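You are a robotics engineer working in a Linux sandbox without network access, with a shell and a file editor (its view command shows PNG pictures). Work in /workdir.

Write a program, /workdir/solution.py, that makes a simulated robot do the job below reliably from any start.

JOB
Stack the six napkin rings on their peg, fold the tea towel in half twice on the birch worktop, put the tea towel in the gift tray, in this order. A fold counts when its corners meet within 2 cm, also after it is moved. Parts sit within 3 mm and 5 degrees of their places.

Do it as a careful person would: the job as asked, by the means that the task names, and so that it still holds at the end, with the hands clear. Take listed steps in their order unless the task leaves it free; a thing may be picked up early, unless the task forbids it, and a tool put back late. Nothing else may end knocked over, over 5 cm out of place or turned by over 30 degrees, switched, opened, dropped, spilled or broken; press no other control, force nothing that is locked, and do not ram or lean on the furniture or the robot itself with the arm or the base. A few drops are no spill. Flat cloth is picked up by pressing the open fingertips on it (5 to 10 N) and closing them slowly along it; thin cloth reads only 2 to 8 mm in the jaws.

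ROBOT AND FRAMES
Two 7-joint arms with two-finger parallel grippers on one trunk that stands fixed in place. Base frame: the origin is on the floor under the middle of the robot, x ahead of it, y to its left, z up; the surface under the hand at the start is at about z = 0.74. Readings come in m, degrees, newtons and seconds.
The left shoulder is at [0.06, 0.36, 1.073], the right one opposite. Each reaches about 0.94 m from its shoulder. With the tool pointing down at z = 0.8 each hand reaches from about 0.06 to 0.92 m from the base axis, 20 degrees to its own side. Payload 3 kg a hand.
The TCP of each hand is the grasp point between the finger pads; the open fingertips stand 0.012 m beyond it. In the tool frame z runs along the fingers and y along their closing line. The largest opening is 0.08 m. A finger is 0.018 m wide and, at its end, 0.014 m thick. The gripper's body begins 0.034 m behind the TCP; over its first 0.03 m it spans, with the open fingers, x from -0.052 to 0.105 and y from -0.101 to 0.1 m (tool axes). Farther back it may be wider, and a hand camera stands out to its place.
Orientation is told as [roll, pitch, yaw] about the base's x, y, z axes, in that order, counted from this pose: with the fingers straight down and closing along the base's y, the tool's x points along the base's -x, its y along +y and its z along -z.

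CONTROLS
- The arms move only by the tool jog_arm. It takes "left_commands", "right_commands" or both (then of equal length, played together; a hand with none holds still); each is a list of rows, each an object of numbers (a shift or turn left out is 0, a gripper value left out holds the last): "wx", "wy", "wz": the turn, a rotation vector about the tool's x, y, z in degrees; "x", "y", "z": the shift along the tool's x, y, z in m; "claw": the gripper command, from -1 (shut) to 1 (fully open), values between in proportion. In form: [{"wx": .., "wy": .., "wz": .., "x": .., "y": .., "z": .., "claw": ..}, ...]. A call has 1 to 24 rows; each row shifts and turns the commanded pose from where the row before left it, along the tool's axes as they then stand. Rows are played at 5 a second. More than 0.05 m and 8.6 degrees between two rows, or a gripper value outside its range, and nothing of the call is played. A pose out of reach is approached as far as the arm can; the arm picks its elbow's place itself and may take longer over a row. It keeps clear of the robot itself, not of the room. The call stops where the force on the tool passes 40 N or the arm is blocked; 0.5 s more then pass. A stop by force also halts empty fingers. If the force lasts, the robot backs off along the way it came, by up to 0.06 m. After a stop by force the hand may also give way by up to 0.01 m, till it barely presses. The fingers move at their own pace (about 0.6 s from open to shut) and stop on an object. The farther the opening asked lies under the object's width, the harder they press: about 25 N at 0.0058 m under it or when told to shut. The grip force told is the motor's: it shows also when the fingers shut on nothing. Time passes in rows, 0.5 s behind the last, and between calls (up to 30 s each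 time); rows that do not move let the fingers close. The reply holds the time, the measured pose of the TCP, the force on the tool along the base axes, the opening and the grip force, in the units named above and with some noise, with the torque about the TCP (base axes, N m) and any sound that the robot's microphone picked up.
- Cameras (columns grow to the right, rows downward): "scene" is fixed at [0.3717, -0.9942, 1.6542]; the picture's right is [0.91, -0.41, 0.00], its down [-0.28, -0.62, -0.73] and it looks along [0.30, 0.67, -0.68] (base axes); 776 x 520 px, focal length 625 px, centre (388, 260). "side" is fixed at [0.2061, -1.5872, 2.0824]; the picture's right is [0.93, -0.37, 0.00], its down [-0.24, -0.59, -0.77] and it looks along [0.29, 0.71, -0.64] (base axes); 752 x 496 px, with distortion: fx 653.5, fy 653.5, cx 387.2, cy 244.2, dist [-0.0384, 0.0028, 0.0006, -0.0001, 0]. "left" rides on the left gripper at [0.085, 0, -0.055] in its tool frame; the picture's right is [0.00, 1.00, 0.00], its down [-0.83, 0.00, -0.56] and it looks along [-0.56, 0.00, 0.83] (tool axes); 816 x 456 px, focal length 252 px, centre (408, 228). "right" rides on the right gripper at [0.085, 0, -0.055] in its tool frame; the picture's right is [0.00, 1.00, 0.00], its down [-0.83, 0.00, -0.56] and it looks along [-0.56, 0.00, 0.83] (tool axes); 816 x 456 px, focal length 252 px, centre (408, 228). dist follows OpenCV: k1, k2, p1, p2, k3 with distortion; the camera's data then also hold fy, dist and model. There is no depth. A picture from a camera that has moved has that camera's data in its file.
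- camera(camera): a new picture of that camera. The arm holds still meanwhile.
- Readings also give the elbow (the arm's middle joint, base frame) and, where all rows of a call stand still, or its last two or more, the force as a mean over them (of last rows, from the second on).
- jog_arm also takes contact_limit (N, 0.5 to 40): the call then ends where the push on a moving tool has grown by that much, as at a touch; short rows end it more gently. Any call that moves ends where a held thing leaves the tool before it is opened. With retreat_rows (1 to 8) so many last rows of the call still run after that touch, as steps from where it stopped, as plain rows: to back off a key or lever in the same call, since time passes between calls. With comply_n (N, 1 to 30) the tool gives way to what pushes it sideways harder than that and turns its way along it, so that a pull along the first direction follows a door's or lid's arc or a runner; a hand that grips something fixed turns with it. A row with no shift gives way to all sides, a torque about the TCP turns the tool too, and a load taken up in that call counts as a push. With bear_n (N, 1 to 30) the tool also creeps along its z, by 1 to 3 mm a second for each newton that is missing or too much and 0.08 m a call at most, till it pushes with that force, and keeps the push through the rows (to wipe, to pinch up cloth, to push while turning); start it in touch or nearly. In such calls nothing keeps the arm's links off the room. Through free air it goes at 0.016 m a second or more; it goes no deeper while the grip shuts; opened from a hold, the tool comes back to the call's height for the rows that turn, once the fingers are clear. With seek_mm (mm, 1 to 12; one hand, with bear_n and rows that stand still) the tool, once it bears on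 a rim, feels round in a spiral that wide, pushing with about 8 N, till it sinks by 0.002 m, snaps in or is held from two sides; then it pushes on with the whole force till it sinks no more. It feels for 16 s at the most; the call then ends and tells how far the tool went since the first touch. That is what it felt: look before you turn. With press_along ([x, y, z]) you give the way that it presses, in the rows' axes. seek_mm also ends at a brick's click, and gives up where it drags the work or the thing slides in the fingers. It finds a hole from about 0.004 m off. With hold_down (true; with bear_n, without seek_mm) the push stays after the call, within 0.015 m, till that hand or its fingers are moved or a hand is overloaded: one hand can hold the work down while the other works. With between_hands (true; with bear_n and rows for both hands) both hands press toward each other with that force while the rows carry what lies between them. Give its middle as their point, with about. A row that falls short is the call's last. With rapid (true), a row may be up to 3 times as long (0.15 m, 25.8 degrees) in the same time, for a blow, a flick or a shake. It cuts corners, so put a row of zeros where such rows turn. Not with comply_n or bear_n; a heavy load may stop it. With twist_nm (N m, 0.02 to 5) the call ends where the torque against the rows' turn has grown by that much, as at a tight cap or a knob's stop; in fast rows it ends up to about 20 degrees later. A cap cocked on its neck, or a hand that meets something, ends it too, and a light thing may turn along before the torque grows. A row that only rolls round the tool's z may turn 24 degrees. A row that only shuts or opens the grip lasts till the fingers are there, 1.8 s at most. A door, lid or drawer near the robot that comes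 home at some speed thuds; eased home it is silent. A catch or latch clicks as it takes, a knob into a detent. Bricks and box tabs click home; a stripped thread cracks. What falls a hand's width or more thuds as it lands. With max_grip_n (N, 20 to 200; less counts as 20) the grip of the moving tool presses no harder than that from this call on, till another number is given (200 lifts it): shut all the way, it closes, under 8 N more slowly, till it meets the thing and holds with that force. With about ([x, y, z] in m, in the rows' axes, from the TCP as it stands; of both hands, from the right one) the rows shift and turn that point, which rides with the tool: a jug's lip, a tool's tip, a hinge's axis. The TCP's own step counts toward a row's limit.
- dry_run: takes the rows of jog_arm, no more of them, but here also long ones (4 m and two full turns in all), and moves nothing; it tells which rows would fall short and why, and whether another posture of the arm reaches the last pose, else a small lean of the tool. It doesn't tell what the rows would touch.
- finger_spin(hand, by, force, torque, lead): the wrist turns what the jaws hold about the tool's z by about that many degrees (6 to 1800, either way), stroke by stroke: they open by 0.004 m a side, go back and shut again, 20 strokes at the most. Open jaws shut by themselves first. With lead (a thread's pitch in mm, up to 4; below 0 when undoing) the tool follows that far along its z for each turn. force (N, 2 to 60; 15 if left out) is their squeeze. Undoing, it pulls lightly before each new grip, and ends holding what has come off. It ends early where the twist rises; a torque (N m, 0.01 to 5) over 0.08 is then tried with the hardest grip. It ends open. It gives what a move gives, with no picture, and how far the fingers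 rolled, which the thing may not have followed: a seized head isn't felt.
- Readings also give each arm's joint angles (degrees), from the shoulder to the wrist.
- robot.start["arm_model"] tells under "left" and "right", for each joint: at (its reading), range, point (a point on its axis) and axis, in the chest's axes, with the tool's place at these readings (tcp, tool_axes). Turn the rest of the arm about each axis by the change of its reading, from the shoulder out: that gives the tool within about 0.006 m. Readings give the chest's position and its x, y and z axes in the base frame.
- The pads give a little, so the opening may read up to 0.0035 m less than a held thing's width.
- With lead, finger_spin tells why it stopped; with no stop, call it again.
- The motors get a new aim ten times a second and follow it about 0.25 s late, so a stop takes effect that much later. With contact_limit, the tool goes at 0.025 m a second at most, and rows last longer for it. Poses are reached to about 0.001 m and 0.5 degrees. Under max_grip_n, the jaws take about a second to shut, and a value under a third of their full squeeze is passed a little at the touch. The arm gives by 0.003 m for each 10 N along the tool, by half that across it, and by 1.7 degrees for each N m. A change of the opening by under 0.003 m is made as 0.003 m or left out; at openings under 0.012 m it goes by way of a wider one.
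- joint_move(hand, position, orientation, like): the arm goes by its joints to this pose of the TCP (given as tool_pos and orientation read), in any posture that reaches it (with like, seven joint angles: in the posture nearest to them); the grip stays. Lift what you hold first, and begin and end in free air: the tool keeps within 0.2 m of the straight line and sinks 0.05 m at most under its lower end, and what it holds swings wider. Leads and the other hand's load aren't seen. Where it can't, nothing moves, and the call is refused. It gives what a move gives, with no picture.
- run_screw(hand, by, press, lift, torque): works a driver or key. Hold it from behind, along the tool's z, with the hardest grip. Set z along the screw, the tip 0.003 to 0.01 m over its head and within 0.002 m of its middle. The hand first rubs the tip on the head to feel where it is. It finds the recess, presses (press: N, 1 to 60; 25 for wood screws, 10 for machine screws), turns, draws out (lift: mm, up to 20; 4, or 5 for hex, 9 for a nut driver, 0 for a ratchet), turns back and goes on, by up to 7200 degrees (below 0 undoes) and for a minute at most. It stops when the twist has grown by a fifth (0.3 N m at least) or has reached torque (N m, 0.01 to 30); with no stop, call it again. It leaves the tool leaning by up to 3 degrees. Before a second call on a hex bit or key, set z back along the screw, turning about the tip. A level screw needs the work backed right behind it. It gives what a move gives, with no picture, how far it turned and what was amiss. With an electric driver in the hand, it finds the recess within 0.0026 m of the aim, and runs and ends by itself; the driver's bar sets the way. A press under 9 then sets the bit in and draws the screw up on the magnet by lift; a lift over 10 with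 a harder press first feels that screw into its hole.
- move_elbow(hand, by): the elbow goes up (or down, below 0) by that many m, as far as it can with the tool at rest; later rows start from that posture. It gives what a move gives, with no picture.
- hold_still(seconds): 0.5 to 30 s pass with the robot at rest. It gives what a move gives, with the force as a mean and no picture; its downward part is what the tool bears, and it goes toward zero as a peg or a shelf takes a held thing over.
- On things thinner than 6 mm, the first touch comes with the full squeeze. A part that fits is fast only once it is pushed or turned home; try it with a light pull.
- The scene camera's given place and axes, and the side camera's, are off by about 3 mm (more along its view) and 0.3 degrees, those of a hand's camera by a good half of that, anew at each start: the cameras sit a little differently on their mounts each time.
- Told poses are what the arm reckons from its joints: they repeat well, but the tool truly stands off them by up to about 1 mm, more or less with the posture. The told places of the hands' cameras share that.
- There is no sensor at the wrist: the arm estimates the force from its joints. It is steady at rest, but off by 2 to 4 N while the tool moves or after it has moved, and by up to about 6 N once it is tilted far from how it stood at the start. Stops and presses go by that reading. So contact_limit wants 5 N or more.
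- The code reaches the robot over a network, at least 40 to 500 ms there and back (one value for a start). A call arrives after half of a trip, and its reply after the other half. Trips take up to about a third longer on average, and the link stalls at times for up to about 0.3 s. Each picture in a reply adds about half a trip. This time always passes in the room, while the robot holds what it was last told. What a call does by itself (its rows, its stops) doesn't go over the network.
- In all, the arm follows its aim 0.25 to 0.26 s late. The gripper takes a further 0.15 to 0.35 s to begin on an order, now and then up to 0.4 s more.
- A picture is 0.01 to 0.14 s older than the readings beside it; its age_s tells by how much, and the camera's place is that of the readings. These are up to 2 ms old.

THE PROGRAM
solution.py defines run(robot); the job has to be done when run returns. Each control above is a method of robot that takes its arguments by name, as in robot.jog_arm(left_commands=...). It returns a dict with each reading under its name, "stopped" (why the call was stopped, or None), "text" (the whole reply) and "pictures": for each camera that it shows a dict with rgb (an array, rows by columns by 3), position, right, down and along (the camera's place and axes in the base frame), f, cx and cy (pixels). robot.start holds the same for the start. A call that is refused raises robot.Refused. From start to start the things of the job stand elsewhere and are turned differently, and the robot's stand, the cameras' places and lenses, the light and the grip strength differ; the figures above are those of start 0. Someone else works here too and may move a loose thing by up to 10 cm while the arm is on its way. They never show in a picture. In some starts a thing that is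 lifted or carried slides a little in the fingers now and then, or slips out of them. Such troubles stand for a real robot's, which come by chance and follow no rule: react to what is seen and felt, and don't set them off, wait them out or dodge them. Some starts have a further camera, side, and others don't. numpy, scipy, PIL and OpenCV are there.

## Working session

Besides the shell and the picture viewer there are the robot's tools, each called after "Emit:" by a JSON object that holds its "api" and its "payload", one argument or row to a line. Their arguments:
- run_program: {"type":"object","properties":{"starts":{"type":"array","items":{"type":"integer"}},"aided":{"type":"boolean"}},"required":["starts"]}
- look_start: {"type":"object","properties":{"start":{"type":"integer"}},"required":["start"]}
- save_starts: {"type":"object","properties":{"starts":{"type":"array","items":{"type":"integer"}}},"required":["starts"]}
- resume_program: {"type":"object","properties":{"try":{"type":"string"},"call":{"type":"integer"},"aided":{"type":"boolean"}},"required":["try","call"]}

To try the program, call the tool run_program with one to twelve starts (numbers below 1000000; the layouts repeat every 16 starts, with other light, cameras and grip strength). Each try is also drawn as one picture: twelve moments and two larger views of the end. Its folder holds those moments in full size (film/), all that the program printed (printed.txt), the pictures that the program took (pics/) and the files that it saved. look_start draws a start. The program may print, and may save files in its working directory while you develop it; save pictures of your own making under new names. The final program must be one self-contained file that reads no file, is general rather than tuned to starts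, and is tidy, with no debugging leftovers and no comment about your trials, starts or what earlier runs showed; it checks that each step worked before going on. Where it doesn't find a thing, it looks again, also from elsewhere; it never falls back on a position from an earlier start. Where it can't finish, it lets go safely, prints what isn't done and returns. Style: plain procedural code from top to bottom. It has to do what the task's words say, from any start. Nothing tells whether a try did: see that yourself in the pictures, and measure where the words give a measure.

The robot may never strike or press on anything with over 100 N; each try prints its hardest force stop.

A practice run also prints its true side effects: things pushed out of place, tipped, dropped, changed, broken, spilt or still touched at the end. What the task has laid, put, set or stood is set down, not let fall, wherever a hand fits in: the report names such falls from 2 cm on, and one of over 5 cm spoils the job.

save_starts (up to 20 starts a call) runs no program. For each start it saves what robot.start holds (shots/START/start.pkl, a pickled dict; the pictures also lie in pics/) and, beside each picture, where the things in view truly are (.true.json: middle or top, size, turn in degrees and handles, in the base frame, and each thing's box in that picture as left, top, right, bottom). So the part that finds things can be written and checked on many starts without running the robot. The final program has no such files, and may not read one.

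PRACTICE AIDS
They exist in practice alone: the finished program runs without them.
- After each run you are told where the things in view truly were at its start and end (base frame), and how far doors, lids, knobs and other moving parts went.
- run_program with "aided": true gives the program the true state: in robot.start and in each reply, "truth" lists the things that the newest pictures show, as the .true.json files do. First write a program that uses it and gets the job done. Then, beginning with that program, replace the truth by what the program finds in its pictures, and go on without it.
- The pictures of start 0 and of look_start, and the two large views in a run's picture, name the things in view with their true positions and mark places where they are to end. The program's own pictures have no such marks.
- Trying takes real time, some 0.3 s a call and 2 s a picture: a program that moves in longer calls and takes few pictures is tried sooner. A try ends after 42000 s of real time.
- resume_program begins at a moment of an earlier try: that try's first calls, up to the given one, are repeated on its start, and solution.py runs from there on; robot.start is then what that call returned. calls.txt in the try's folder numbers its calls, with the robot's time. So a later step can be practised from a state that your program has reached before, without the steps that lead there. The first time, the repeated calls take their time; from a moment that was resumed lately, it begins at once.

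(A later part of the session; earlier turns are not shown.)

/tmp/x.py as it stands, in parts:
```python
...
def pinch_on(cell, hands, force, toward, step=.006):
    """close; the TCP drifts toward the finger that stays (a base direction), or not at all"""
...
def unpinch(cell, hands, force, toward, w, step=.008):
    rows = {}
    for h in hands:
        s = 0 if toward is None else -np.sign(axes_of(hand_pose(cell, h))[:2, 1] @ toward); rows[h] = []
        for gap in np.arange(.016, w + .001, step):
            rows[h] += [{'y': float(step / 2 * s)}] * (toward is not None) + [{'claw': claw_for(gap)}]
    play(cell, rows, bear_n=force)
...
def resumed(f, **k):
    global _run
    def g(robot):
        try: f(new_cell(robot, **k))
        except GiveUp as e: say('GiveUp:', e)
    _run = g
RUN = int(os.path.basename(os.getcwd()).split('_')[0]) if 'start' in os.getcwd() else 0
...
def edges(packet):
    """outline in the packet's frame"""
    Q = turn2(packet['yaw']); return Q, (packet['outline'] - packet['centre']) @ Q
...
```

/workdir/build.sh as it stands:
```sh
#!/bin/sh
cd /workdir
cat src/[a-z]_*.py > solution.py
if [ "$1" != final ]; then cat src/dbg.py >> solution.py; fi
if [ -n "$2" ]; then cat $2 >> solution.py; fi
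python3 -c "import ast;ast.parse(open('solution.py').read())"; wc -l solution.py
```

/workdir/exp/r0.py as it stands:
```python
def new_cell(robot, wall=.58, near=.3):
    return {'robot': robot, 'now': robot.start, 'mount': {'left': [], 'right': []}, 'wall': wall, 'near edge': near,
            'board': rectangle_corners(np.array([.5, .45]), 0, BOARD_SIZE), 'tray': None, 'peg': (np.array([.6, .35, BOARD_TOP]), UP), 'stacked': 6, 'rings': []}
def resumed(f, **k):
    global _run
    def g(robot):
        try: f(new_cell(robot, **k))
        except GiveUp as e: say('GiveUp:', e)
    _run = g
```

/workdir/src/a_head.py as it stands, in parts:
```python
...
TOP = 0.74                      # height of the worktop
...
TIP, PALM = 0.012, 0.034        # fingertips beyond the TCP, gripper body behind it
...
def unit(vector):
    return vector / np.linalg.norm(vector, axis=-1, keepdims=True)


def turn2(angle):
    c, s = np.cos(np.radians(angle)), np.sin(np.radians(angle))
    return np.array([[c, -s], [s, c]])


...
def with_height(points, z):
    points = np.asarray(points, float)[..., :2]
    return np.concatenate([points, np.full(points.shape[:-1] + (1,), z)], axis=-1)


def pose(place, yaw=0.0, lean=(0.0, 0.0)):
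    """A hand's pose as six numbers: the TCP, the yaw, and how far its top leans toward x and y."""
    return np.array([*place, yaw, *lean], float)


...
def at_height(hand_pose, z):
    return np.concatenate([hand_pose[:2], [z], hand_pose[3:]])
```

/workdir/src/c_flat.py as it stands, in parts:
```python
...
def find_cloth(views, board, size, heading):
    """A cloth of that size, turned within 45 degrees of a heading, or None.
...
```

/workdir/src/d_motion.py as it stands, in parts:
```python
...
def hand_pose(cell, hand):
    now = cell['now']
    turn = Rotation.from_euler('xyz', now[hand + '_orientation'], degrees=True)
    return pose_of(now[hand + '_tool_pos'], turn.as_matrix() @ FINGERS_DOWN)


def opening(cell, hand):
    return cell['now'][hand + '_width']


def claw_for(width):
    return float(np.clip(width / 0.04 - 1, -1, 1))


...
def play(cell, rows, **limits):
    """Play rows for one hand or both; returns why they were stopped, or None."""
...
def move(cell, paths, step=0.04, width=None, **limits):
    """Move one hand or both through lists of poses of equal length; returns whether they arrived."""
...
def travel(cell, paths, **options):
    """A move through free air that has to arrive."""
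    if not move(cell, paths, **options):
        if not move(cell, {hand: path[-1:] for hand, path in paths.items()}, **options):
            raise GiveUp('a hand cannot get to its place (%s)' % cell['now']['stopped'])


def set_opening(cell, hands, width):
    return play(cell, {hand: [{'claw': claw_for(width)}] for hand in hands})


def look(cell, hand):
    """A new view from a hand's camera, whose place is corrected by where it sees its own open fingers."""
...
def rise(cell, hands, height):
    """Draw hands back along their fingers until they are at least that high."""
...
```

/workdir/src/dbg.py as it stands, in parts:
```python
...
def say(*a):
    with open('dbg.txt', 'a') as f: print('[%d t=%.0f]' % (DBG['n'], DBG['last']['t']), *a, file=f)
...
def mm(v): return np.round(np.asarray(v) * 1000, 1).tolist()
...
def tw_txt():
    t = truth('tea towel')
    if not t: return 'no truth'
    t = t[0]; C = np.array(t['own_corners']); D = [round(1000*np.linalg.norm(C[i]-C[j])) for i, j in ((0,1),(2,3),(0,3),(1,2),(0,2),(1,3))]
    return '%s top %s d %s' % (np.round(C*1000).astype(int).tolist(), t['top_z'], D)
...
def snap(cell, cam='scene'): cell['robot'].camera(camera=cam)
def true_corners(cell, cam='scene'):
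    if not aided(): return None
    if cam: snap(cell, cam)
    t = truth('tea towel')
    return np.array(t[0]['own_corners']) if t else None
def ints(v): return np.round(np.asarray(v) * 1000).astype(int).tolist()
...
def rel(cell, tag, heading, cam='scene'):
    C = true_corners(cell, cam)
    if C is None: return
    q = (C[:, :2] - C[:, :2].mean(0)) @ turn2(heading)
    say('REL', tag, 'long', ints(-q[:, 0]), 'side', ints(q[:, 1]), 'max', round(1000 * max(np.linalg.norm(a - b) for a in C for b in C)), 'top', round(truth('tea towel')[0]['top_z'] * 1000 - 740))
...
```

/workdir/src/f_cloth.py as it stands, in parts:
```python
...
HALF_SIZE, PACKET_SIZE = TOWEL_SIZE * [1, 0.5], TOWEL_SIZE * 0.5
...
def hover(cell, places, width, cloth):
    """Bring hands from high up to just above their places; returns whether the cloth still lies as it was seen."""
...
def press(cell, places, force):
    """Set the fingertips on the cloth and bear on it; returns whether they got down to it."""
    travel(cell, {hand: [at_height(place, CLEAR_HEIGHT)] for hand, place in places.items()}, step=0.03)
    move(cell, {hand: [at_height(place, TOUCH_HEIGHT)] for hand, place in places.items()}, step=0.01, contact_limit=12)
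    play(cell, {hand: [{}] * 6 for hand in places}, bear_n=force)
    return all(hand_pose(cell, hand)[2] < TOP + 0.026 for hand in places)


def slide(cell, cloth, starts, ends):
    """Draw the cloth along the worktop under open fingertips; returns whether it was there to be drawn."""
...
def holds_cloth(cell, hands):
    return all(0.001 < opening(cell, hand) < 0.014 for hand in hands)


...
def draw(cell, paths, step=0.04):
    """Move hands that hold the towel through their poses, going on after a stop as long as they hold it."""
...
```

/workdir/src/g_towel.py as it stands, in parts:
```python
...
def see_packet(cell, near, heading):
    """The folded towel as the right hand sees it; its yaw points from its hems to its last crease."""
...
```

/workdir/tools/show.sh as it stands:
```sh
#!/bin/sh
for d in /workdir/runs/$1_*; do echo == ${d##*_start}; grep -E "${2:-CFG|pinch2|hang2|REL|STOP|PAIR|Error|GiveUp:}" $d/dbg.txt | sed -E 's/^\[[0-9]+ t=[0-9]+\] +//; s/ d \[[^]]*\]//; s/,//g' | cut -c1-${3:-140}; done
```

```bash
cd /workdir; cat > exp/a0.py <<'E'
def across_trial(cell, packet, inset, w, anchored, force=10, end=.01, lift=.06, low=.03):
    Q, q = edges(packet); tip = np.median(q[(abs(q[:, 1]) < .04) & (q[:, 0] > .04), 0])
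    say('CFG across', inset, w, anchored, force, end, lift); yaw = packet['yaw']; d, left = Q.T
    place = {'right': pose(with_height(packet['centre'] + Q @ [tip - inset, end - anchored * (w / 2 - .004)], TOP), yaw + 180)}
    hover(cell, place, w, packet); press(cell, place, force); z0 = hand_pose(cell, 'right')[2]
    pinch_on(cell, ['right'], force, left if anchored else None); say('W', mm(opening(cell, 'right'))); rel(cell, 'gripped', yaw, 'right'); snap(cell)
    if not holds_cloth(cell, ['right']): return False
    centre, heading = cell['tray'][0], cell['tray'][1] - 90; ahead, side = turn2(heading).T; last = .088 - inset
    path = [pose(with_height(centre + onward * ahead + end * side, TOP + height), heading + 180) for onward, height in ((-0.09, lift), (last - 0.05, lift - .01), (last, low))]
    draw(cell, {'right': [at_height(hand_pose(cell, 'right'), TOP + lift - .01)] + path}, step=0.01); rel(cell, 'in', heading, 'right'); snap(cell)
    play(cell, {'right': [{}] * 6}, bear_n=6); unpinch(cell, ['right'], 6, side if anchored else None, w)
    rise(cell, ['right'], .9); rel(cell, 'end', heading, 'right')
    return True
def at_tray(cell):
    cell['near edge'] = .25; cell['tray'] = (np.array([.5, -.346]), -6.)
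    return find_cloth([look(cell, 'right')], cell['board'], PACKET_SIZE, -96)
E
cat exp/y0.py exp/r0.py exp/c0.py exp/m0.py exp/a0.py - > /tmp/x.py <<'E'
def f(cell):
    packet = at_tray(cell); rel(cell, 'before', packet['yaw'])
    C = {42: (.02, .08, 1), 43: (.02, .08, 0), 44: (.012, .06, 1), 45: (.03, .08, 1)}[RUN]
    across_trial(cell, packet, *C)
resumed(f)
E
./build.sh dbg /tmp/x.py
```

```text
1642 solution.py
```

Emit:
{"api": "resume_program", "payload": {
  "try": "041_start970",
  "call": 98,
  "aided": true
}}

```text
start 970: the program ran to its end; ended at 234 s after 18 calls; force stops 0; side effects: none; picture: runs/042_start970/film.png
truly, at the start (base frame, m): napkin ring middle [0.302, 0.423, 0.758], turned 164.0 degrees; napkin ring middle [0.28, 0.53, 0.754], turned 173.0 degrees; napkin ring middle [0.397, 0.393, 0.758], turned -40.0 degrees; napkin ring middle [0.404, 0.497, 0.758], turned -60.0 degrees; napkin ring middle [0.469, 0.359, 0.754], turned -175.0 degrees; napkin ring middle [0.483, 0.531, 0.758], turned 170.0 degrees; tea towel middle [0.664, 0.173, 0.741], its own corners [[0.82, 0.418, 0.741], [0.485, 0.395, 0.752], [0.512, -0.063, 0.741], [0.845, -0.042, 0.747]], 100% lying open; birch worktop top [0.648, 0.09, 0.74], turned -90.0 degrees; gift tray top [0.5, -0.345, 0.744], turned -96.0 degrees; wooden peg middle [0.57, 0.455, 0.818], turned -90.0 degrees; ring board middle [0.453, 0.455, 0.744], turned -90.0 degrees; card leaflet middle [0.942, 0.09, 0.873], turned -90.0 degrees
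truly, at the end (base frame, m): napkin ring middle [0.302, 0.423, 0.758], turned 164.0 degrees; napkin ring middle [0.28, 0.53, 0.754], turned 173.0 degrees; napkin ring middle [0.397, 0.393, 0.758], turned -40.0 degrees; napkin ring middle [0.404, 0.497, 0.758], turned -60.0 degrees; napkin ring middle [0.469, 0.359, 0.754], turned -174.0 degrees; napkin ring middle [0.483, 0.531, 0.758], turned 170.0 degrees; tea towel middle [0.497, -0.357, 0.76], its own corners [[0.593, -0.278, 0.741], [0.59, -0.299, 0.746], [0.593, -0.282, 0.744], [0.594, -0.275, 0.743]], 21% lying open; birch worktop top [0.648, 0.09, 0.74], turned -90.0 degrees; gift tray top [0.496, -0.471, 0.744], turned -93.0 degrees; gift tray middle [0.496, -0.471, 0.752], turned -93.0 degrees; wooden peg middle [0.57, 0.455, 0.818], turned -90.0 degrees; ink pot middle [0.703, -0.665, 0.75], turned -90.0 degrees; ring board middle [0.453, 0.455, 0.744], turned -90.0 degrees; pink box inner wall middle [0.628, -0.768, 0.741], turned to 0.0 degrees (shut 90.0, open 0.0)
truly, parts that move: pink box inner wall turns from 90 (shut) to 0 (open) degrees: 0 at the start, 0 to 0 on the way, 0 at the end
```

```bash
cd /workdir; tools/show.sh 042 "CFG a|REL|W |STOP|GiveUp|Error" 120; ls runs/042*/pics | tail
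```

```text
== 970
REL before long [-2 -6 3 6] side [3 -4 0 2] max 14 top 32
CFG across 0.02 0.08 1 10 0.01 0.06
W 12.0
REL gripped long [-2 -8 3 6] side [1 -5 1 3] max 17 top 40
REL in long [6 -17 2 8] side [1 -4 2 1] max 27 top 58
REL end long [6 -16 2 9] side [0 -1 0 1] max 25 top 53
133_right.json
133_right.png
134_scene.json
134_scene.png
137_right.json
137_right.png
138_scene.json
138_scene.png
142_right.json
142_right.png
```

```bash
cd /workdir; cd runs/042_start970/pics; python3 - <<'E'
from PIL import Image
ims=[Image.open(f) for f in ('133_right.png','137_right.png','142_right.png')]
sc=[Image.open(f) for f in ('134_scene.png','138_scene.png')]
M=Image.new('RGB',(1224,228+400))
for i,m in enumerate(ims): M.paste(m.resize((408,228)),(408*i,0))
for i,m in enumerate(sc): M.paste(m.crop((180,200,486,400)).resize((612,400),Image.LANCZOS),(612*i,228))
M.save('/workdir/view/a.png')
E
```

```text
(no output)
```

View /workdir/view/a.png

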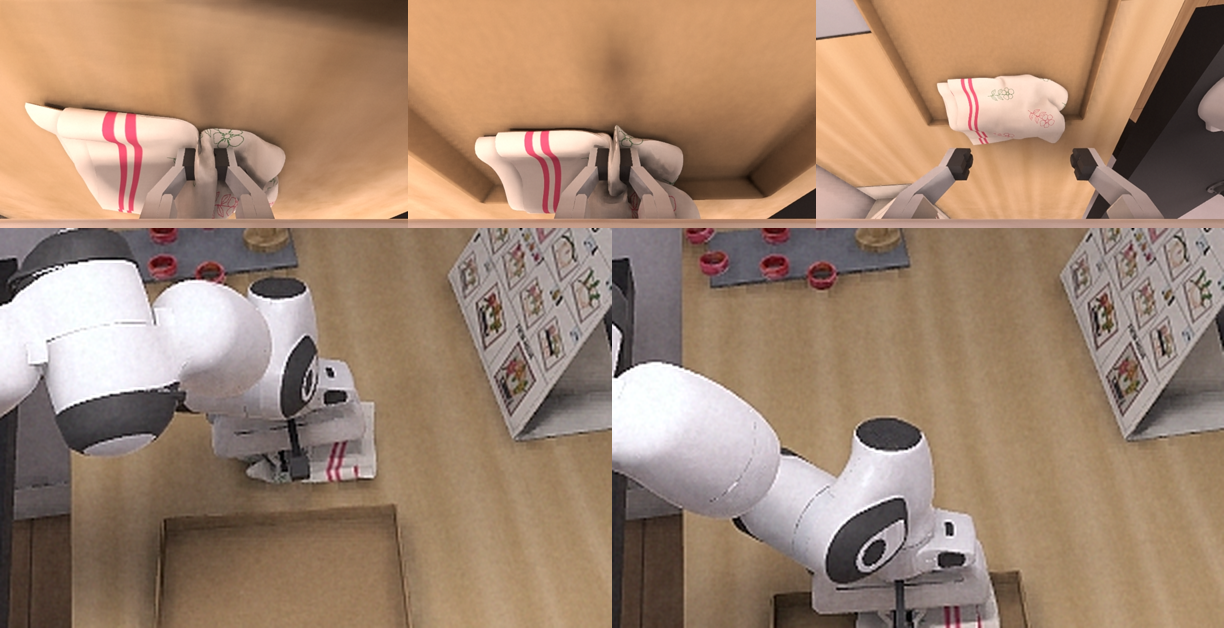

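```bash
cd /workdir; cat >> exp/a0.py <<'E'
def lift_trial(cell, packet, g, w, force=10, aside=0.0, way=180, high=None, lean=0):
    heading = packet['yaw'] - 90; Q = turn2(heading); d = Q[:, 0]; q = (packet['outline'] - packet['centre']) @ Q
    front = np.median(q[(abs(q[:, 1] - aside) < .03) & (q[:, 0] > 0), 0]); say('CFG lift', g, w, force, aside, way, high, lean)
    hy = (heading + 90 + 90) % 180 - 90; hy += 180 * (hy < -45)
    place = {'right': pose(with_height(packet['centre'] + Q @ [front - g, aside], TOP), hy)}
    hover(cell, place, w, packet); press(cell, place, force)
    pinch_on(cell, ['right'], force, -d); say('W', mm(opening(cell, 'right'))); rel(cell, 'gripped', packet['yaw'], 'right'); snap(cell)
    if not holds_cloth(cell, ['right']): return False
    tail = .228 - g - w / 2; high = high or tail + .06
    centre, final = cell['tray'][0], cell['tray'][1] + way; turn = (final - heading + 180) % 360 - 180; ahead, side = turn2(final).T
    p = hand_pose(cell, 'right'); last = tail - .114
    at = lambda onward, height, l=0: pose(with_height(centre + (last + onward) * ahead + aside * side, TOP + height), hy + turn, -l * ahead)
    draw(cell, {'right': [at_height(p - pose((*(.5 * tail * d), 0)), TOP + .7 * high), at_height(p - pose((*(.8 * tail * d), 0)), TOP + high)]}, step=.012)
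    draw(cell, {'right': [at(-tail - .02, high, lean)]}, step=.014); cell['now'] = cell['robot'].hold_still(seconds=1.0); snap(cell); snap(cell, 'right')
    draw(cell, {'right': [at(-tail - .01, tail + .02, lean), at(-.55 * tail, .85 * tail, lean), at(-.2 * tail, .45 * tail), at(0, .03)]}, step=.012); rel(cell, 'in', packet['yaw'] + turn, 'right')
    play(cell, {'right': [{}] * 6}, bear_n=6); unpinch(cell, ['right'], 6, -ahead, w)
    rise(cell, ['right'], .92); rel(cell, 'end', packet['yaw'] + turn, 'right')
    return True
E
cat exp/y0.py exp/r0.py exp/c0.py exp/m0.py exp/a0.py - > /tmp/x.py <<'E'
def f(cell):
    packet = at_tray(cell); rel(cell, 'before', packet['yaw'])
    C = {43: (.055, .08), 44: (.038, .06), 45: (.012, .045)}[RUN]
    lift_trial(cell, packet, *C)
resumed(f)
E
./build.sh dbg /tmp/x.py
```

```text
1660 solution.py
```

Emit:
{"api": "resume_program", "payload": {
  "try": "041_start970",
  "call": 98,
  "aided": true
}}

```text
start 970: the program ran to its end; ended at 259 s after 21 calls; force stops 0; side effects: none; picture: runs/043_start970/film.png
truly, at the start (base frame, m): napkin ring middle [0.302, 0.423, 0.758], turned 164.0 degrees; napkin ring middle [0.28, 0.53, 0.754], turned 173.0 degrees; napkin ring middle [0.397, 0.393, 0.758], turned -40.0 degrees; napkin ring middle [0.404, 0.497, 0.758], turned -60.0 degrees; napkin ring middle [0.469, 0.359, 0.754], turned -175.0 degrees; napkin ring middle [0.483, 0.531, 0.758], turned 170.0 degrees; tea towel middle [0.664, 0.173, 0.741], its own corners [[0.82, 0.418, 0.741], [0.485, 0.395, 0.752], [0.512, -0.063, 0.741], [0.845, -0.042, 0.747]], 100% lying open; birch worktop top [0.648, 0.09, 0.74], turned -90.0 degrees; gift tray top [0.5, -0.345, 0.744], turned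 -96.0 degrees; wooden peg middle [0.57, 0.455, 0.818], turned -90.0 degrees; ring board middle [0.453, 0.455, 0.744], turned -90.0 degrees; card leaflet middle [0.942, 0.09, 0.873], turned -90.0 degrees
truly, at the end (base frame, m): napkin ring middle [0.302, 0.423, 0.758], turned 164.0 degrees; napkin ring middle [0.28, 0.53, 0.754], turned 173.0 degrees; napkin ring middle [0.397, 0.393, 0.758], turned -40.0 degrees; napkin ring middle [0.404, 0.497, 0.758], turned -60.0 degrees; napkin ring middle [0.469, 0.359, 0.754], turned -174.0 degrees; napkin ring middle [0.483, 0.531, 0.758], turned 170.0 degrees; tea towel middle [0.513, -0.358, 0.754], its own corners [[0.632, -0.304, 0.745], [0.619, -0.317, 0.75], [0.63, -0.293, 0.749], [0.63, -0.291, 0.747]], 23% lying open; birch worktop top [0.648, 0.09, 0.74], turned -90.0 degrees; gift tray top [0.5, -0.345, 0.744], turned -96.0 degrees; gift tray middle [0.5, -0.345, 0.752], turned -96.0 degrees; wooden peg middle [0.57, 0.455, 0.818], turned -90.0 degrees; ring board middle [0.453, 0.455, 0.744], turned -90.0 degrees; ink pot middle [0.703, -0.665, 0.75], turned -90.0 degrees
```

Emit:
{"api": "resume_program", "payload": {
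  "try": "041_start970",
  "call": 98,
  "aided": true
}}

```text
start 970: the program ran to its end; ended at 249 s after 22 calls; force stops 0; side effects: none; picture: runs/044_start970/film.png
truly, at the start (base frame, m): napkin ring middle [0.302, 0.423, 0.758], turned 164.0 degrees; napkin ring middle [0.28, 0.53, 0.754], turned 173.0 degrees; napkin ring middle [0.397, 0.393, 0.758], turned -40.0 degrees; napkin ring middle [0.404, 0.497, 0.758], turned -60.0 degrees; napkin ring middle [0.469, 0.359, 0.754], turned -175.0 degrees; napkin ring middle [0.483, 0.531, 0.758], turned 170.0 degrees; tea towel middle [0.664, 0.173, 0.741], its own corners [[0.82, 0.418, 0.741], [0.485, 0.395, 0.752], [0.512, -0.063, 0.741], [0.845, -0.042, 0.747]], 100% lying open; birch worktop top [0.648, 0.09, 0.74], turned -90.0 degrees; gift tray top [0.5, -0.345, 0.744], turned -96.0 degrees; wooden peg middle [0.57, 0.455, 0.818], turned -90.0 degrees; ring board middle [0.453, 0.455, 0.744], turned -90.0 degrees; card leaflet middle [0.942, 0.09, 0.873], turned -90.0 degrees
truly, at the end (base frame, m): napkin ring middle [0.302, 0.423, 0.758], turned 164.0 degrees; napkin ring middle [0.28, 0.53, 0.754], turned 173.0 degrees; napkin ring middle [0.397, 0.393, 0.758], turned -40.0 degrees; napkin ring middle [0.404, 0.497, 0.758], turned -60.0 degrees; napkin ring middle [0.469, 0.359, 0.754], turned -174.0 degrees; napkin ring middle [0.483, 0.531, 0.758], turned 170.0 degrees; tea towel middle [0.503, -0.362, 0.753], its own corners [[0.625, -0.312, 0.745], [0.613, -0.324, 0.75], [0.616, -0.303, 0.749], [0.623, -0.306, 0.748]], 24% lying open; birch worktop top [0.648, 0.09, 0.74], turned -90.0 degrees; gift tray top [0.5, -0.345, 0.744], turned -96.0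 degrees; gift tray middle [0.5, -0.345, 0.752], turned -96.0 degrees; wooden peg middle [0.57, 0.455, 0.818], turned -90.0 degrees; ring board middle [0.453, 0.455, 0.744], turned -90.0 degrees
```

Emit:
{"api": "resume_program", "payload": {
  "try": "041_start970",
  "call": 98,
  "aided": true
}}

```text
start 970: the program ran to its end; ended at 247 s after 22 calls; force stops 0; side effects: none; picture: runs/045_start970/film.png
truly, at the start (base frame, m): napkin ring middle [0.302, 0.423, 0.758], turned 164.0 degrees; napkin ring middle [0.28, 0.53, 0.754], turned 173.0 degrees; napkin ring middle [0.397, 0.393, 0.758], turned -40.0 degrees; napkin ring middle [0.404, 0.497, 0.758], turned -60.0 degrees; napkin ring middle [0.469, 0.359, 0.754], turned -175.0 degrees; napkin ring middle [0.483, 0.531, 0.758], turned 170.0 degrees; tea towel middle [0.664, 0.173, 0.741], its own corners [[0.82, 0.418, 0.741], [0.485, 0.395, 0.752], [0.512, -0.063, 0.741], [0.845, -0.042, 0.747]], 100% lying open; birch worktop top [0.648, 0.09, 0.74], turned -90.0 degrees; gift tray top [0.5, -0.345, 0.744], turned -96.0 degrees; wooden peg middle [0.57, 0.455, 0.818], turned -90.0 degrees; ring board middle [0.453, 0.455, 0.744], turned -90.0 degrees; card leaflet middle [0.942, 0.09, 0.873], turned -90.0 degrees
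truly, at the end (base frame, m): napkin ring middle [0.302, 0.423, 0.758], turned 164.0 degrees; napkin ring middle [0.28, 0.53, 0.754], turned 173.0 degrees; napkin ring middle [0.397, 0.393, 0.758], turned -40.0 degrees; napkin ring middle [0.404, 0.497, 0.758], turned -60.0 degrees; napkin ring middle [0.469, 0.359, 0.754], turned -174.0 degrees; napkin ring middle [0.483, 0.531, 0.758], turned 170.0 degrees; tea towel middle [0.529, -0.362, 0.756], its own corners [[0.636, -0.303, 0.745], [0.612, -0.308, 0.748], [0.602, -0.325, 0.748], [0.628, -0.294, 0.746]], 25% lying open; birch worktop top [0.648, 0.09, 0.74], turned -90.0 degrees; gift tray top [0.5, -0.345, 0.744], turned -96.0 degrees; gift tray middle [0.5, -0.345, 0.752], turned -96.0 degrees; wooden peg middle [0.57, 0.455, 0.818], turned -90.0 degrees; ring board middle [0.453, 0.455, 0.744], turned -90.0 degrees
```

```bash
cd /workdir; for r in 043 044 045; do tools/show.sh $r "CFG l|REL|W |STOP|GiveUp|Error" 120; done; cat > tools/strip.py <<'E'
import sys,glob
from PIL import Image
runs=sys.argv[2:]; n=int(sys.argv[1]); M=Image.new('RGB',(n*300,168*len(runs)))
for r,run in enumerate(runs):
    fs=sorted(glob.glob('/workdir/runs/%s*/pics/*.png'%run),key=lambda f:int(f.split('/')[-1].split('_')[0]))[-n:]
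    for i,f in enumerate(fs):
        m=Image.open(f)
        m=m.crop((180,250,540,452)) if 'scene' in f else m.crop((108,90,708,426))
        M.paste(m.resize((300,168),Image.LANCZOS),(300*i,168*r))
M.save('/workdir/view/a.png')
E
python3 tools/strip.py 6 043 044 045
```

```text
== 970
REL before long [-2 -6 3 6] side [3 -4 0 2] max 14 top 32
CFG lift 0.055 0.08 10 0.0 180 None 0
W 8.1
REL gripped long [-2 -7 3 6] side [4 -7 1 2] max 16 top 51
REL in long [-3 -16 8 11] side [4 -8 2 2] max 29 top 62
REL end long [-2 -17 8 10] side [5 -7 1 1] max 28 top 48
== 970
REL before long [-2 -6 3 6] side [3 -4 0 2] max 14 top 32
CFG lift 0.038 0.06 10 0.0 180 None 0
W 6.0
REL gripped long [-2 -6 3 6] side [3 -5 0 2] max 14 top 44
REL in long [0 -13 8 5] side [5 -4 -4 3] max 21 top 51
REL end long [0 -13 8 6] side [6 -5 -4 3] max 21 top 42
== 970
REL before long [-2 -6 3 6] side [3 -4 0 2] max 14 top 32
CFG lift 0.012 0.045 10 0.0 180 None 0
W 4.8
REL gripped long [-2 -6 3 6] side [3 -4 0 2] max 14 top 32
REL in long [6 -1 -19 14] side [16 -7 -16 7] max 41 top 40
REL end long [6 -1 -19 14] side [16 -7 -16 7] max 41 top 38
```

View /workdir/view/a.png

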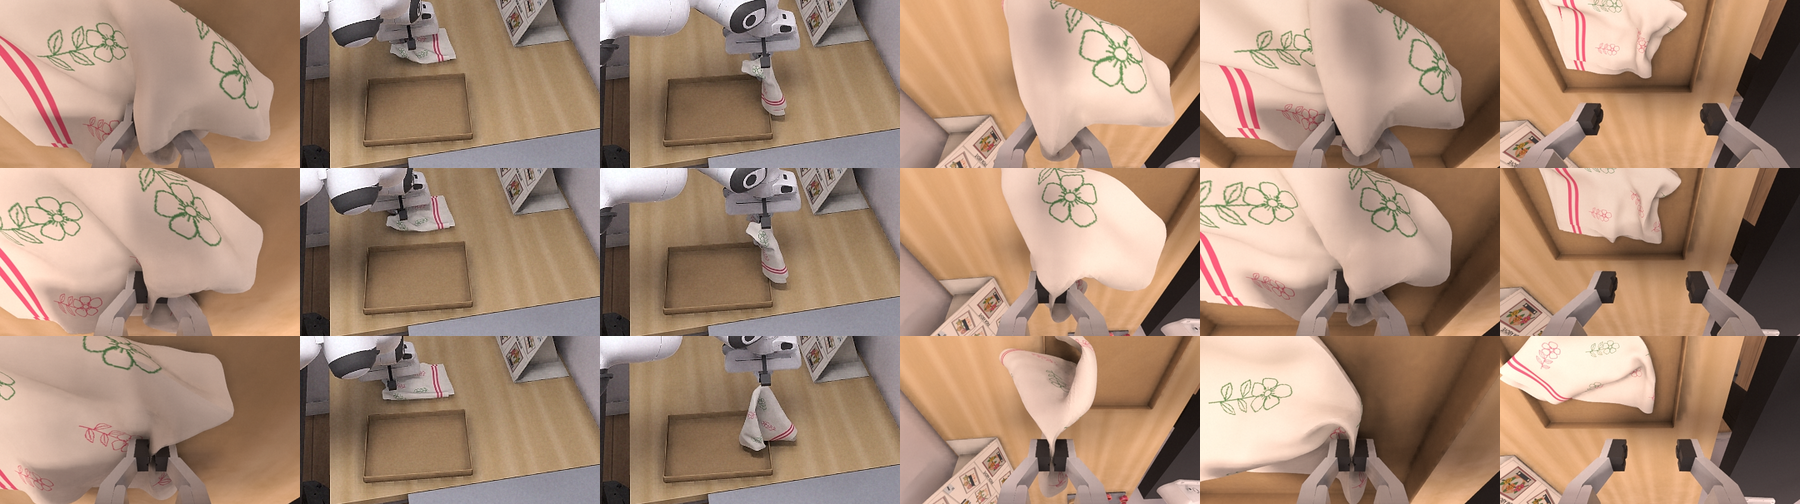

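```bash
cd /workdir; cat >> exp/a0.py <<'E'
def stroke_trial(cell, packet, hs, by=.01, inset=(.04, .035), w=0.0):
    Q, q = edges(packet); yaw = packet['yaw']; d, left = Q.T
    hems = np.median(q[(abs(q[:, 1] - .07) < .03) & (q[:, 0] < -.04), 0]); side = np.median(q[(abs(q[:, 0]) < .04) & (q[:, 1] > .05), 1])
    at = lambda on, z: pose((*(packet['centre'] + Q @ [hems + inset[0] - on, side - inset[1]]), z), yaw + 180)
    travel(cell, {'right': [at(0, .9), at(0, .80)]}, width=w); move(cell, {'right': [at(0, .765)]}, step=.01, contact_limit=12)
    play(cell, {'right': [{}] * 6}, bear_n=4); z0 = hand_pose(cell, 'right')[2]; say('Z0', mm(z0 - TOP - TIP)); rel(cell, 'pressed', yaw, 'right')
    for h in hs:
        move(cell, {'right': [at(0, z0 + .015), at(0, z0 + h)]}, step=.005); move(cell, {'right': [at(by, z0 + h)]}, step=.002); f = cell['now']['right_force']
        move(cell, {'right': [at(by, z0 + .015)]}, step=.005); rel(cell, 'h %g f %s' % (h * 1000, f), yaw, 'right'); say(tw_txt()[:82])
    rise(cell, ['right'], .9); rel(cell, 'end', yaw, 'right')
def corner_trial(cell, packet, g, w, hr, z, way=-132):
    yaw = packet['yaw']; goal = np.array([.70, -.09])
    start, end = ({'right': pose(with_height(middle, TOP), a)} for middle, a in ((packet['centre'], yaw), (goal, -90)))
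    slide(cell, packet, start, end); packet = see_packet(cell, goal, -90); yaw = packet['yaw']; rel(cell, 'before', yaw, None)
    Q, q = edges(packet); d, left = Q.T
    y0 = np.median(q[(abs(q[:, 0]) < .04) & (q[:, 1] < -.05), 1]) + hr; tip = np.median(q[(abs(q[:, 1] - y0 - .04) < .02) & (q[:, 0] > .04), 0])
    say('CFG corner', g, w, hr, z)
    place = {'right': pose(with_height(packet['centre'] + Q @ [tip - g + w / 2, y0], TOP), yaw + 90)}
    hover(cell, place, w, packet)
    if z: 
        move(cell, {'right': [at_height(place['right'], .79), at_height(place['right'], TOP + TIP + z)]}, step=.01); snap(cell, 'right')
        play(cell, {'right': [{'claw': claw_for(g)} for g in np.arange(w - .008, .011, -.008)] + [{'claw': -1.0}, {}]})
    else: press(cell, place, 7); snap(cell, 'right'); pinch_on(cell, ['right'], 7, -d)
    say('W', mm(opening(cell, 'right'))); rel(cell, 'gripped', yaw, 'right')
    p = hand_pose(cell, 'right'); centre = cell['tray'][0]; e = centre + turn2(cell['tray'][1]) @ [-.105, -.07]; u = unit(e - p[:2])
    draw(cell, {'right': [at_height(p, TOP + .05), pose((*(p[:2] + .04 * u), TOP + .085), p[3]), pose((*(e - .05 * u), TOP + .06), p[3]), pose((*e, TOP + .035), p[3])]}, step=.01); rel(cell, 'in', yaw)
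    set_opening(cell, ['right'], .04); rise(cell, ['right'], .92); pk = see_packet(cell, centre, -96); rel(cell, 'end', pk['yaw'], None)
E
cat exp/y0.py exp/r0.py exp/c0.py exp/m0.py exp/a0.py - > /tmp/x.py <<'E'
def f(cell):
    if RUN == 46:
        packet = at_tray(cell); corner_trial(cell, packet, .035, .05, .025, .009)
    else:
        cell['near edge'] = .25; cell['tray'] = (np.array([.5, -.346]), -6.)
        packet = see_packet(cell, cell['tray'][0], -96); rel(cell, 'before', packet['yaw'], None)
        stroke_trial(cell, packet, [.005, .0035, .002, .001, 0])
resumed(f)
E
./build.sh dbg /tmp/x.py
```

```text
1690 solution.py
```

Emit:
{"api": "resume_program", "payload": {
  "try": "041_start970",
  "call": 98,
  "aided": true
}}

```text
start 970: the program ran to its end; ended at 245 s after 25 calls; force stops 0; side effects: none; picture: runs/046_start970/film.png
truly, at the start (base frame, m): napkin ring middle [0.302, 0.423, 0.758], turned 164.0 degrees; napkin ring middle [0.28, 0.53, 0.754], turned 173.0 degrees; napkin ring middle [0.397, 0.393, 0.758], turned -40.0 degrees; napkin ring middle [0.404, 0.497, 0.758], turned -60.0 degrees; napkin ring middle [0.469, 0.359, 0.754], turned -175.0 degrees; napkin ring middle [0.483, 0.531, 0.758], turned 170.0 degrees; tea towel middle [0.664, 0.173, 0.741], its own corners [[0.82, 0.418, 0.741], [0.485, 0.395, 0.752], [0.512, -0.063, 0.741], [0.845, -0.042, 0.747]], 100% lying open; birch worktop top [0.648, 0.09, 0.74], turned -90.0 degrees; gift tray top [0.5, -0.345, 0.744], turned -96.0 degrees; wooden peg middle [0.57, 0.455, 0.818], turned -90.0 degrees; ring board middle [0.453, 0.455, 0.744], turned -90.0 degrees; card leaflet middle [0.942, 0.09, 0.873], turned -90.0 degrees
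truly, at the end (base frame, m): napkin ring middle [0.397, 0.393, 0.758], turned -40.0 degrees; napkin ring middle [0.404, 0.497, 0.758], turned -60.0 degrees; napkin ring middle [0.469, 0.359, 0.754], turned -174.0 degrees; napkin ring middle [0.483, 0.531, 0.758], turned 170.0 degrees; tea towel middle [0.466, -0.332, 0.751], its own corners [[0.567, -0.233, 0.745], [0.552, -0.245, 0.75], [0.551, -0.235, 0.748], [0.563, -0.23, 0.747]], 25% lying open; birch worktop top [0.648, 0.09, 0.74], turned -90.0 degrees; gift tray top [0.5, -0.345, 0.744], turned -96.0 degrees; gift tray middle [0.5, -0.345, 0.752], turned -96.0 degrees; wooden peg middle [0.57, 0.455, 0.818], turned -90.0 degrees; ring board middle [0.453, 0.455, 0.744], turned -90.0 degrees
truly, parts that move: pink box inner wall turns from 90 (shut) to 0 (open) degrees: 0 at the start, 0 to 0 on the way, 0 at the end
```

Emit:
{"api": "resume_program", "payload": {
  "try": "041_start970",
  "call": 109,
  "aided": true
}}

```text
start 970: the program ran to its end; ended at 266 s after 29 calls; force stops 0; side effects: none; picture: runs/047_start970/film.png
truly, at the start (base frame, m): napkin ring middle [0.302, 0.423, 0.758], turned 164.0 degrees; napkin ring middle [0.28, 0.53, 0.754], turned 173.0 degrees; napkin ring middle [0.397, 0.393, 0.758], turned -40.0 degrees; napkin ring middle [0.404, 0.497, 0.758], turned -60.0 degrees; napkin ring middle [0.469, 0.359, 0.754], turned -175.0 degrees; napkin ring middle [0.483, 0.531, 0.758], turned 170.0 degrees; tea towel middle [0.664, 0.173, 0.741], its own corners [[0.82, 0.418, 0.741], [0.485, 0.395, 0.752], [0.512, -0.063, 0.741], [0.845, -0.042, 0.747]], 100% lying open; birch worktop top [0.648, 0.09, 0.74], turned -90.0 degrees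; gift tray top [0.5, -0.345, 0.744], turned -96.0 degrees; wooden peg middle [0.57, 0.455, 0.818], turned -90.0 degrees; ring board middle [0.453, 0.455, 0.744], turned -90.0 degrees; card leaflet middle [0.942, 0.09, 0.873], turned -90.0 degrees
truly, at the end (base frame, m): napkin ring middle [0.28, 0.53, 0.754], turned 173.0 degrees; napkin ring middle [0.397, 0.393, 0.758], turned -40.0 degrees; napkin ring middle [0.404, 0.497, 0.758], turned -60.0 degrees; napkin ring middle [0.469, 0.359, 0.754], turned -174.0 degrees; napkin ring middle [0.483, 0.531, 0.758], turned 170.0 degrees; tea towel middle [0.505, -0.335, 0.751], its own corners [[0.623, -0.265, 0.745], [0.613, -0.275, 0.75], [0.62, -0.267, 0.748], [0.623, -0.265, 0.747]], 26% lying open; birch worktop top [0.648, 0.09, 0.74], turned -90.0 degrees; gift tray top [0.5, -0.345, 0.744], turned -96.0 degrees; gift tray middle [0.5, -0.345, 0.752], turned -96.0 degrees; wooden peg middle [0.57, 0.455, 0.818], turned -90.0 degrees; ring board middle [0.453, 0.455, 0.744], turned -90.0 degrees; ink pot middle [0.703, -0.665, 0.75], turned -90.0 degrees
truly, parts that move: pink box inner wall turns from 90 (shut) to 0 (open) degrees: 0 at the start, 0 to 0 on the way, 0 at the end; pink box wall top turns from 90 (shut) to 0 (open) degrees: -0 at the start, -0 to -0 on the way, -0 at the end; pink box right front ear turns from 90 (shut) to 0 (open) degrees: -0 at the start, -0 to -0 on the way, -0 at the end; pink box front wall turns from 90 (shut) to 0 (open) degrees: -0 at the start, -0 to -0 on the way, -0 at the end
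```

```bash
cd /workdir; for r in 046 047; do tools/show.sh $r "CFG c|REL|W |STOP|GiveUp|Error|Z0|\] \[\[" 120; done; python3 tools/strip.py 6 046 047
```

```text
== 970
REL before long [-2 -6 3 6] side [2 -4 0 1] max 14 top 33
CFG corner 0.035 0.05 0.025 0.009
W 3.9
REL gripped long [-1 -7 2 6] side [4 -4 -1 1] max 14 top 26
REL in long [3 -9 1 6] side [8 -6 -7 5] max 19 top 37
REL end long [1 -8 2 5] side [9 -8 -7 6] max 20 top 34
== 970
REL before long [5 -10 1 5] side [3 -7 1 3] max 18 top 27
Z0 9.0
REL pressed long [5 -10 1 5] side [3 -7 1 3] max 18 top 27
REL h 5 f [-0.4 0.0 -0.9] long [5 -10 1 5] side [3 -7 1 3] max 18 top 27
[[623 -281 745] [611 -294 750] [620 -284 748] [623 -281 747]] top 0.767
REL h 3.5 f [0.4 0.0 -0.1] long [5 -10 1 5] side [3 -7 1 3] max 18 top 27
[[623 -281 745] [611 -294 750] [620 -284 748] [623 -281 747]] top 0.767
REL h 2 f [1.7 0.5 0.5] long [4 -9 1 4] side [3 -6 0 3] max 17 top 27
[[623 -281 745] [612 -293 750] [620 -284 748] [623 -281 747]] top 0.767
REL h 1 f [0.4 -0.9 -0.1] long [4 -9 1 4] side [2 -6 1 2] max 16 top 27
[[623 -275 745] [613 -286 750] [621 -278 748] [623 -275 747]] top 0.767
REL h 0 f [0.3 -0.9 2.9] long [3 -8 1 3] side [3 -6 0 3] max 15 top 27
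[[623 -265 745] [613 -275 750] [620 -267 748] [623 -265 747]] top 0.767
REL end long [3 -8 1 3] side [3 -6 0 3] max 15 top 27
```

View /workdir/view/a.png

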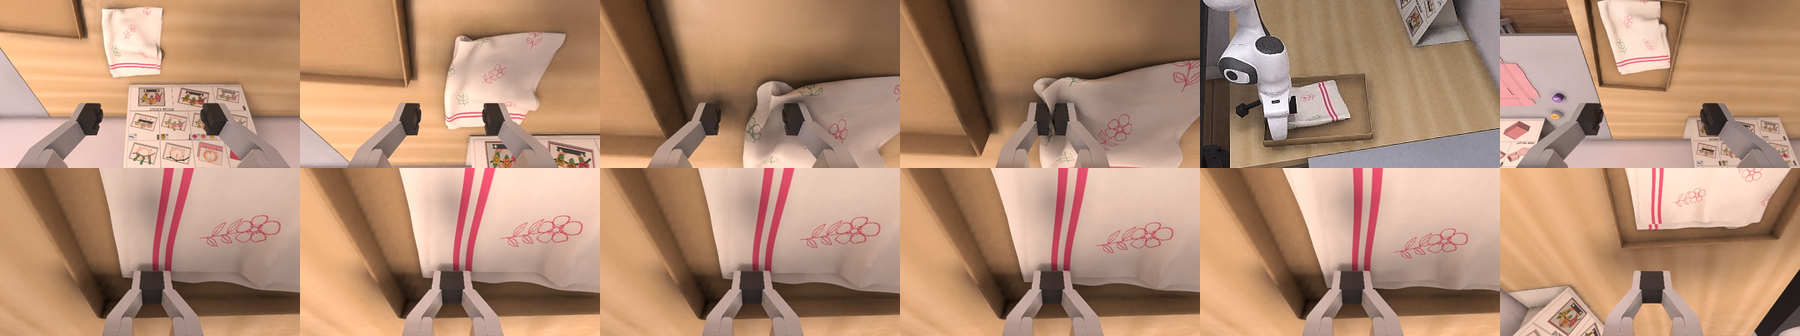

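```bash
cd /workdir; cat >> exp/a0.py <<'E'
def stroke2(cell, packet, trials, inset=(.04, .035), w=0.0):
    Q, q = edges(packet); yaw = packet['yaw']; d, left = Q.T
    hems = np.median(q[(abs(q[:, 1] - .07) < .03) & (q[:, 0] < -.04), 0]); side = np.median(q[(abs(q[:, 0]) < .04) & (q[:, 1] > .05), 1])
    at = lambda on, z: pose((*(packet['centre'] + Q @ [hems + inset[0] - on, side - inset[1]]), z), yaw + 180)
    travel(cell, {'right': [at(0, .9), at(0, .80)]}, width=w); move(cell, {'right': [at(0, .765)]}, step=.01, contact_limit=12)
    play(cell, {'right': [{}] * 6}, bear_n=4); z0 = hand_pose(cell, 'right')[2]; say('Z0', mm(z0 - TOP - TIP)); on = 0
    def show(tag):
        C = true_corners(cell, 'right'); q = C[:, :2] @ Q; show.q0 = getattr(show, 'q0', q)
        say('D', tag, 'long', mm(show.q0[:, 0] - q[:, 0]), 'side', ints(q[:, 1] - show.q0[:, 1]), 'z', mm(hand_pose(cell, 'right')[2] - z0)); show.q0 = q
    show('')
    for kind, val, by, secs in trials:
        if kind == 'h':
            move(cell, {'right': [at(on, z0 + val)]}, step=.005); move(cell, {'right': [at(on + by, z0 + val)]}, step=abs(by) / secs / 5)
        else:
            play(cell, {'right': [{}] * 4}, bear_n=val); move(cell, {'right': [at(on + by, hand_pose(cell, 'right')[2])]}, step=abs(by) / secs / 5, bear_n=val)
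        on += by; show((kind, val, by, secs))
    rise(cell, ['right'], .9); show('up'); rel(cell, 'end', yaw, None)
E
cat exp/y0.py exp/r0.py exp/c0.py exp/m0.py exp/a0.py - > /tmp/x.py <<'E'
def f(cell):
    cell['near edge'] = .25; cell['tray'] = (np.array([.5, -.346]), -6.)
    packet = see_packet(cell, cell['tray'][0], -96); rel(cell, 'before', packet['yaw'], None)
    stroke2(cell, packet, [('h', 0, .01, 9), ('b', 4, .01, 9), ('b', 4, .02, 2), ('b', 4, -.03, 2), ('b', 8, .02, 2), ('h', .001, .01, 9)])
resumed(f)
E
./build.sh dbg /tmp/x.py
```

```text
1704 solution.py
```

Emit:
{"api": "resume_program", "payload": {
  "try": "041_start970",
  "call": 109,
  "aided": true
}}

```text
start 970: the program ran to its end; ended at 290 s after 31 calls; force stops 0; side effects: none; picture: runs/048_start970/film.png
truly, at the start (base frame, m): napkin ring middle [0.302, 0.423, 0.758], turned 164.0 degrees; napkin ring middle [0.28, 0.53, 0.754], turned 173.0 degrees; napkin ring middle [0.397, 0.393, 0.758], turned -40.0 degrees; napkin ring middle [0.404, 0.497, 0.758], turned -60.0 degrees; napkin ring middle [0.469, 0.359, 0.754], turned -175.0 degrees; napkin ring middle [0.483, 0.531, 0.758], turned 170.0 degrees; tea towel middle [0.664, 0.173, 0.741], its own corners [[0.82, 0.418, 0.741], [0.485, 0.395, 0.752], [0.512, -0.063, 0.741], [0.845, -0.042, 0.747]], 100% lying open; birch worktop top [0.648, 0.09, 0.74], turned -90.0 degrees; gift tray top [0.5, -0.345, 0.744], turned -96.0 degrees; wooden peg middle [0.57, 0.455, 0.818], turned -90.0 degrees; ring board middle [0.453, 0.455, 0.744], turned -90.0 degrees; card leaflet middle [0.942, 0.09, 0.873], turned -90.0 degrees
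truly, at the end (base frame, m): napkin ring middle [0.302, 0.423, 0.758], turned 164.0 degrees; napkin ring middle [0.28, 0.53, 0.754], turned 173.0 degrees; napkin ring middle [0.397, 0.393, 0.758], turned -40.0 degrees; napkin ring middle [0.404, 0.497, 0.758], turned -60.0 degrees; napkin ring middle [0.469, 0.359, 0.754], turned -174.0 degrees; napkin ring middle [0.483, 0.531, 0.758], turned 170.0 degrees; tea towel middle [0.511, -0.317, 0.75], its own corners [[0.626, -0.241, 0.745], [0.617, -0.254, 0.75], [0.623, -0.243, 0.748], [0.626, -0.241, 0.747]], 26% lying open; birch worktop top [0.648, 0.09, 0.74], turned -90.0 degrees; gift tray top [0.5, -0.344, 0.744], turned -96.0 degrees; gift tray middle [0.5, -0.344, 0.752], turned -96.0 degrees; wooden peg middle [0.57, 0.455, 0.818], turned -90.0 degrees; ring board middle [0.453, 0.455, 0.744], turned -90.0 degrees; ink pot middle [0.703, -0.665, 0.75], turned -90.0 degrees
truly, parts that move: pink box inner wall turns from 90 (shut) to 0 (open) degrees: 0 at the start, 0 to 0 on the way, 0 at the end
```

```bash
cd /workdir; tools/show.sh 048 "CFG c|REL|W |STOP|GiveUp|Error|Z0|\] D " 140; cp $(ls runs/048*/pics/*right.png | sort -t/ -k4 -n | head -2 | tail -1) view/a.png; ls runs/048*/pics/*png
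```

```text
== 970
REL before long [5 -10 1 5] side [3 -7 1 3] max 18 top 27
Z0 8.9
D  long [0.0 0.0 0.0 0.0] side [0 0 0 0] z 0.0
D ('h' 0 0.01 9) long [9.0 9.2 9.0 9.0] side [-1 0 -1 -1] z 0.1
D ('b' 4 0.01 9) long [10.0 10.0 11.0 10.0] side [-1 -1 -1 -1] z 0.1
D ('b' 4 0.02 2) long [21.0 21.4 21.2 21.2] side [-2 0 -1 -1] z 0.0
D ('b' 4 -0.03 2) long [-28.3 -29.4 -29.4 -28.3] side [1 0 0 1] z -0.3
D ('b' 8 0.02 2) long [17.3 17.3 17.3 17.1] side [0 0 0 -1] z -0.3
D ('h' 0.001 0.01 9) long [10.0 11.0 10.0 10.0] side [-1 -1 -1 -1] z 0.1
D up long [0.8 1.0 1.8 0.8] side [-1 0 -1 -1] z 136.6
REL end long [4 -10 2 4] side [2 -4 0 2] max 17 top 28
runs/048_start970/pics/142_right.png
runs/048_start970/pics/147_right.png
runs/048_start970/pics/151_right.png
runs/048_start970/pics/158_right.png
runs/048_start970/pics/161_right.png
runs/048_start970/pics/164_right.png
runs/048_start970/pics/168_right.png
runs/048_start970/pics/173_right.png
runs/048_start970/pics/175_right.png
```

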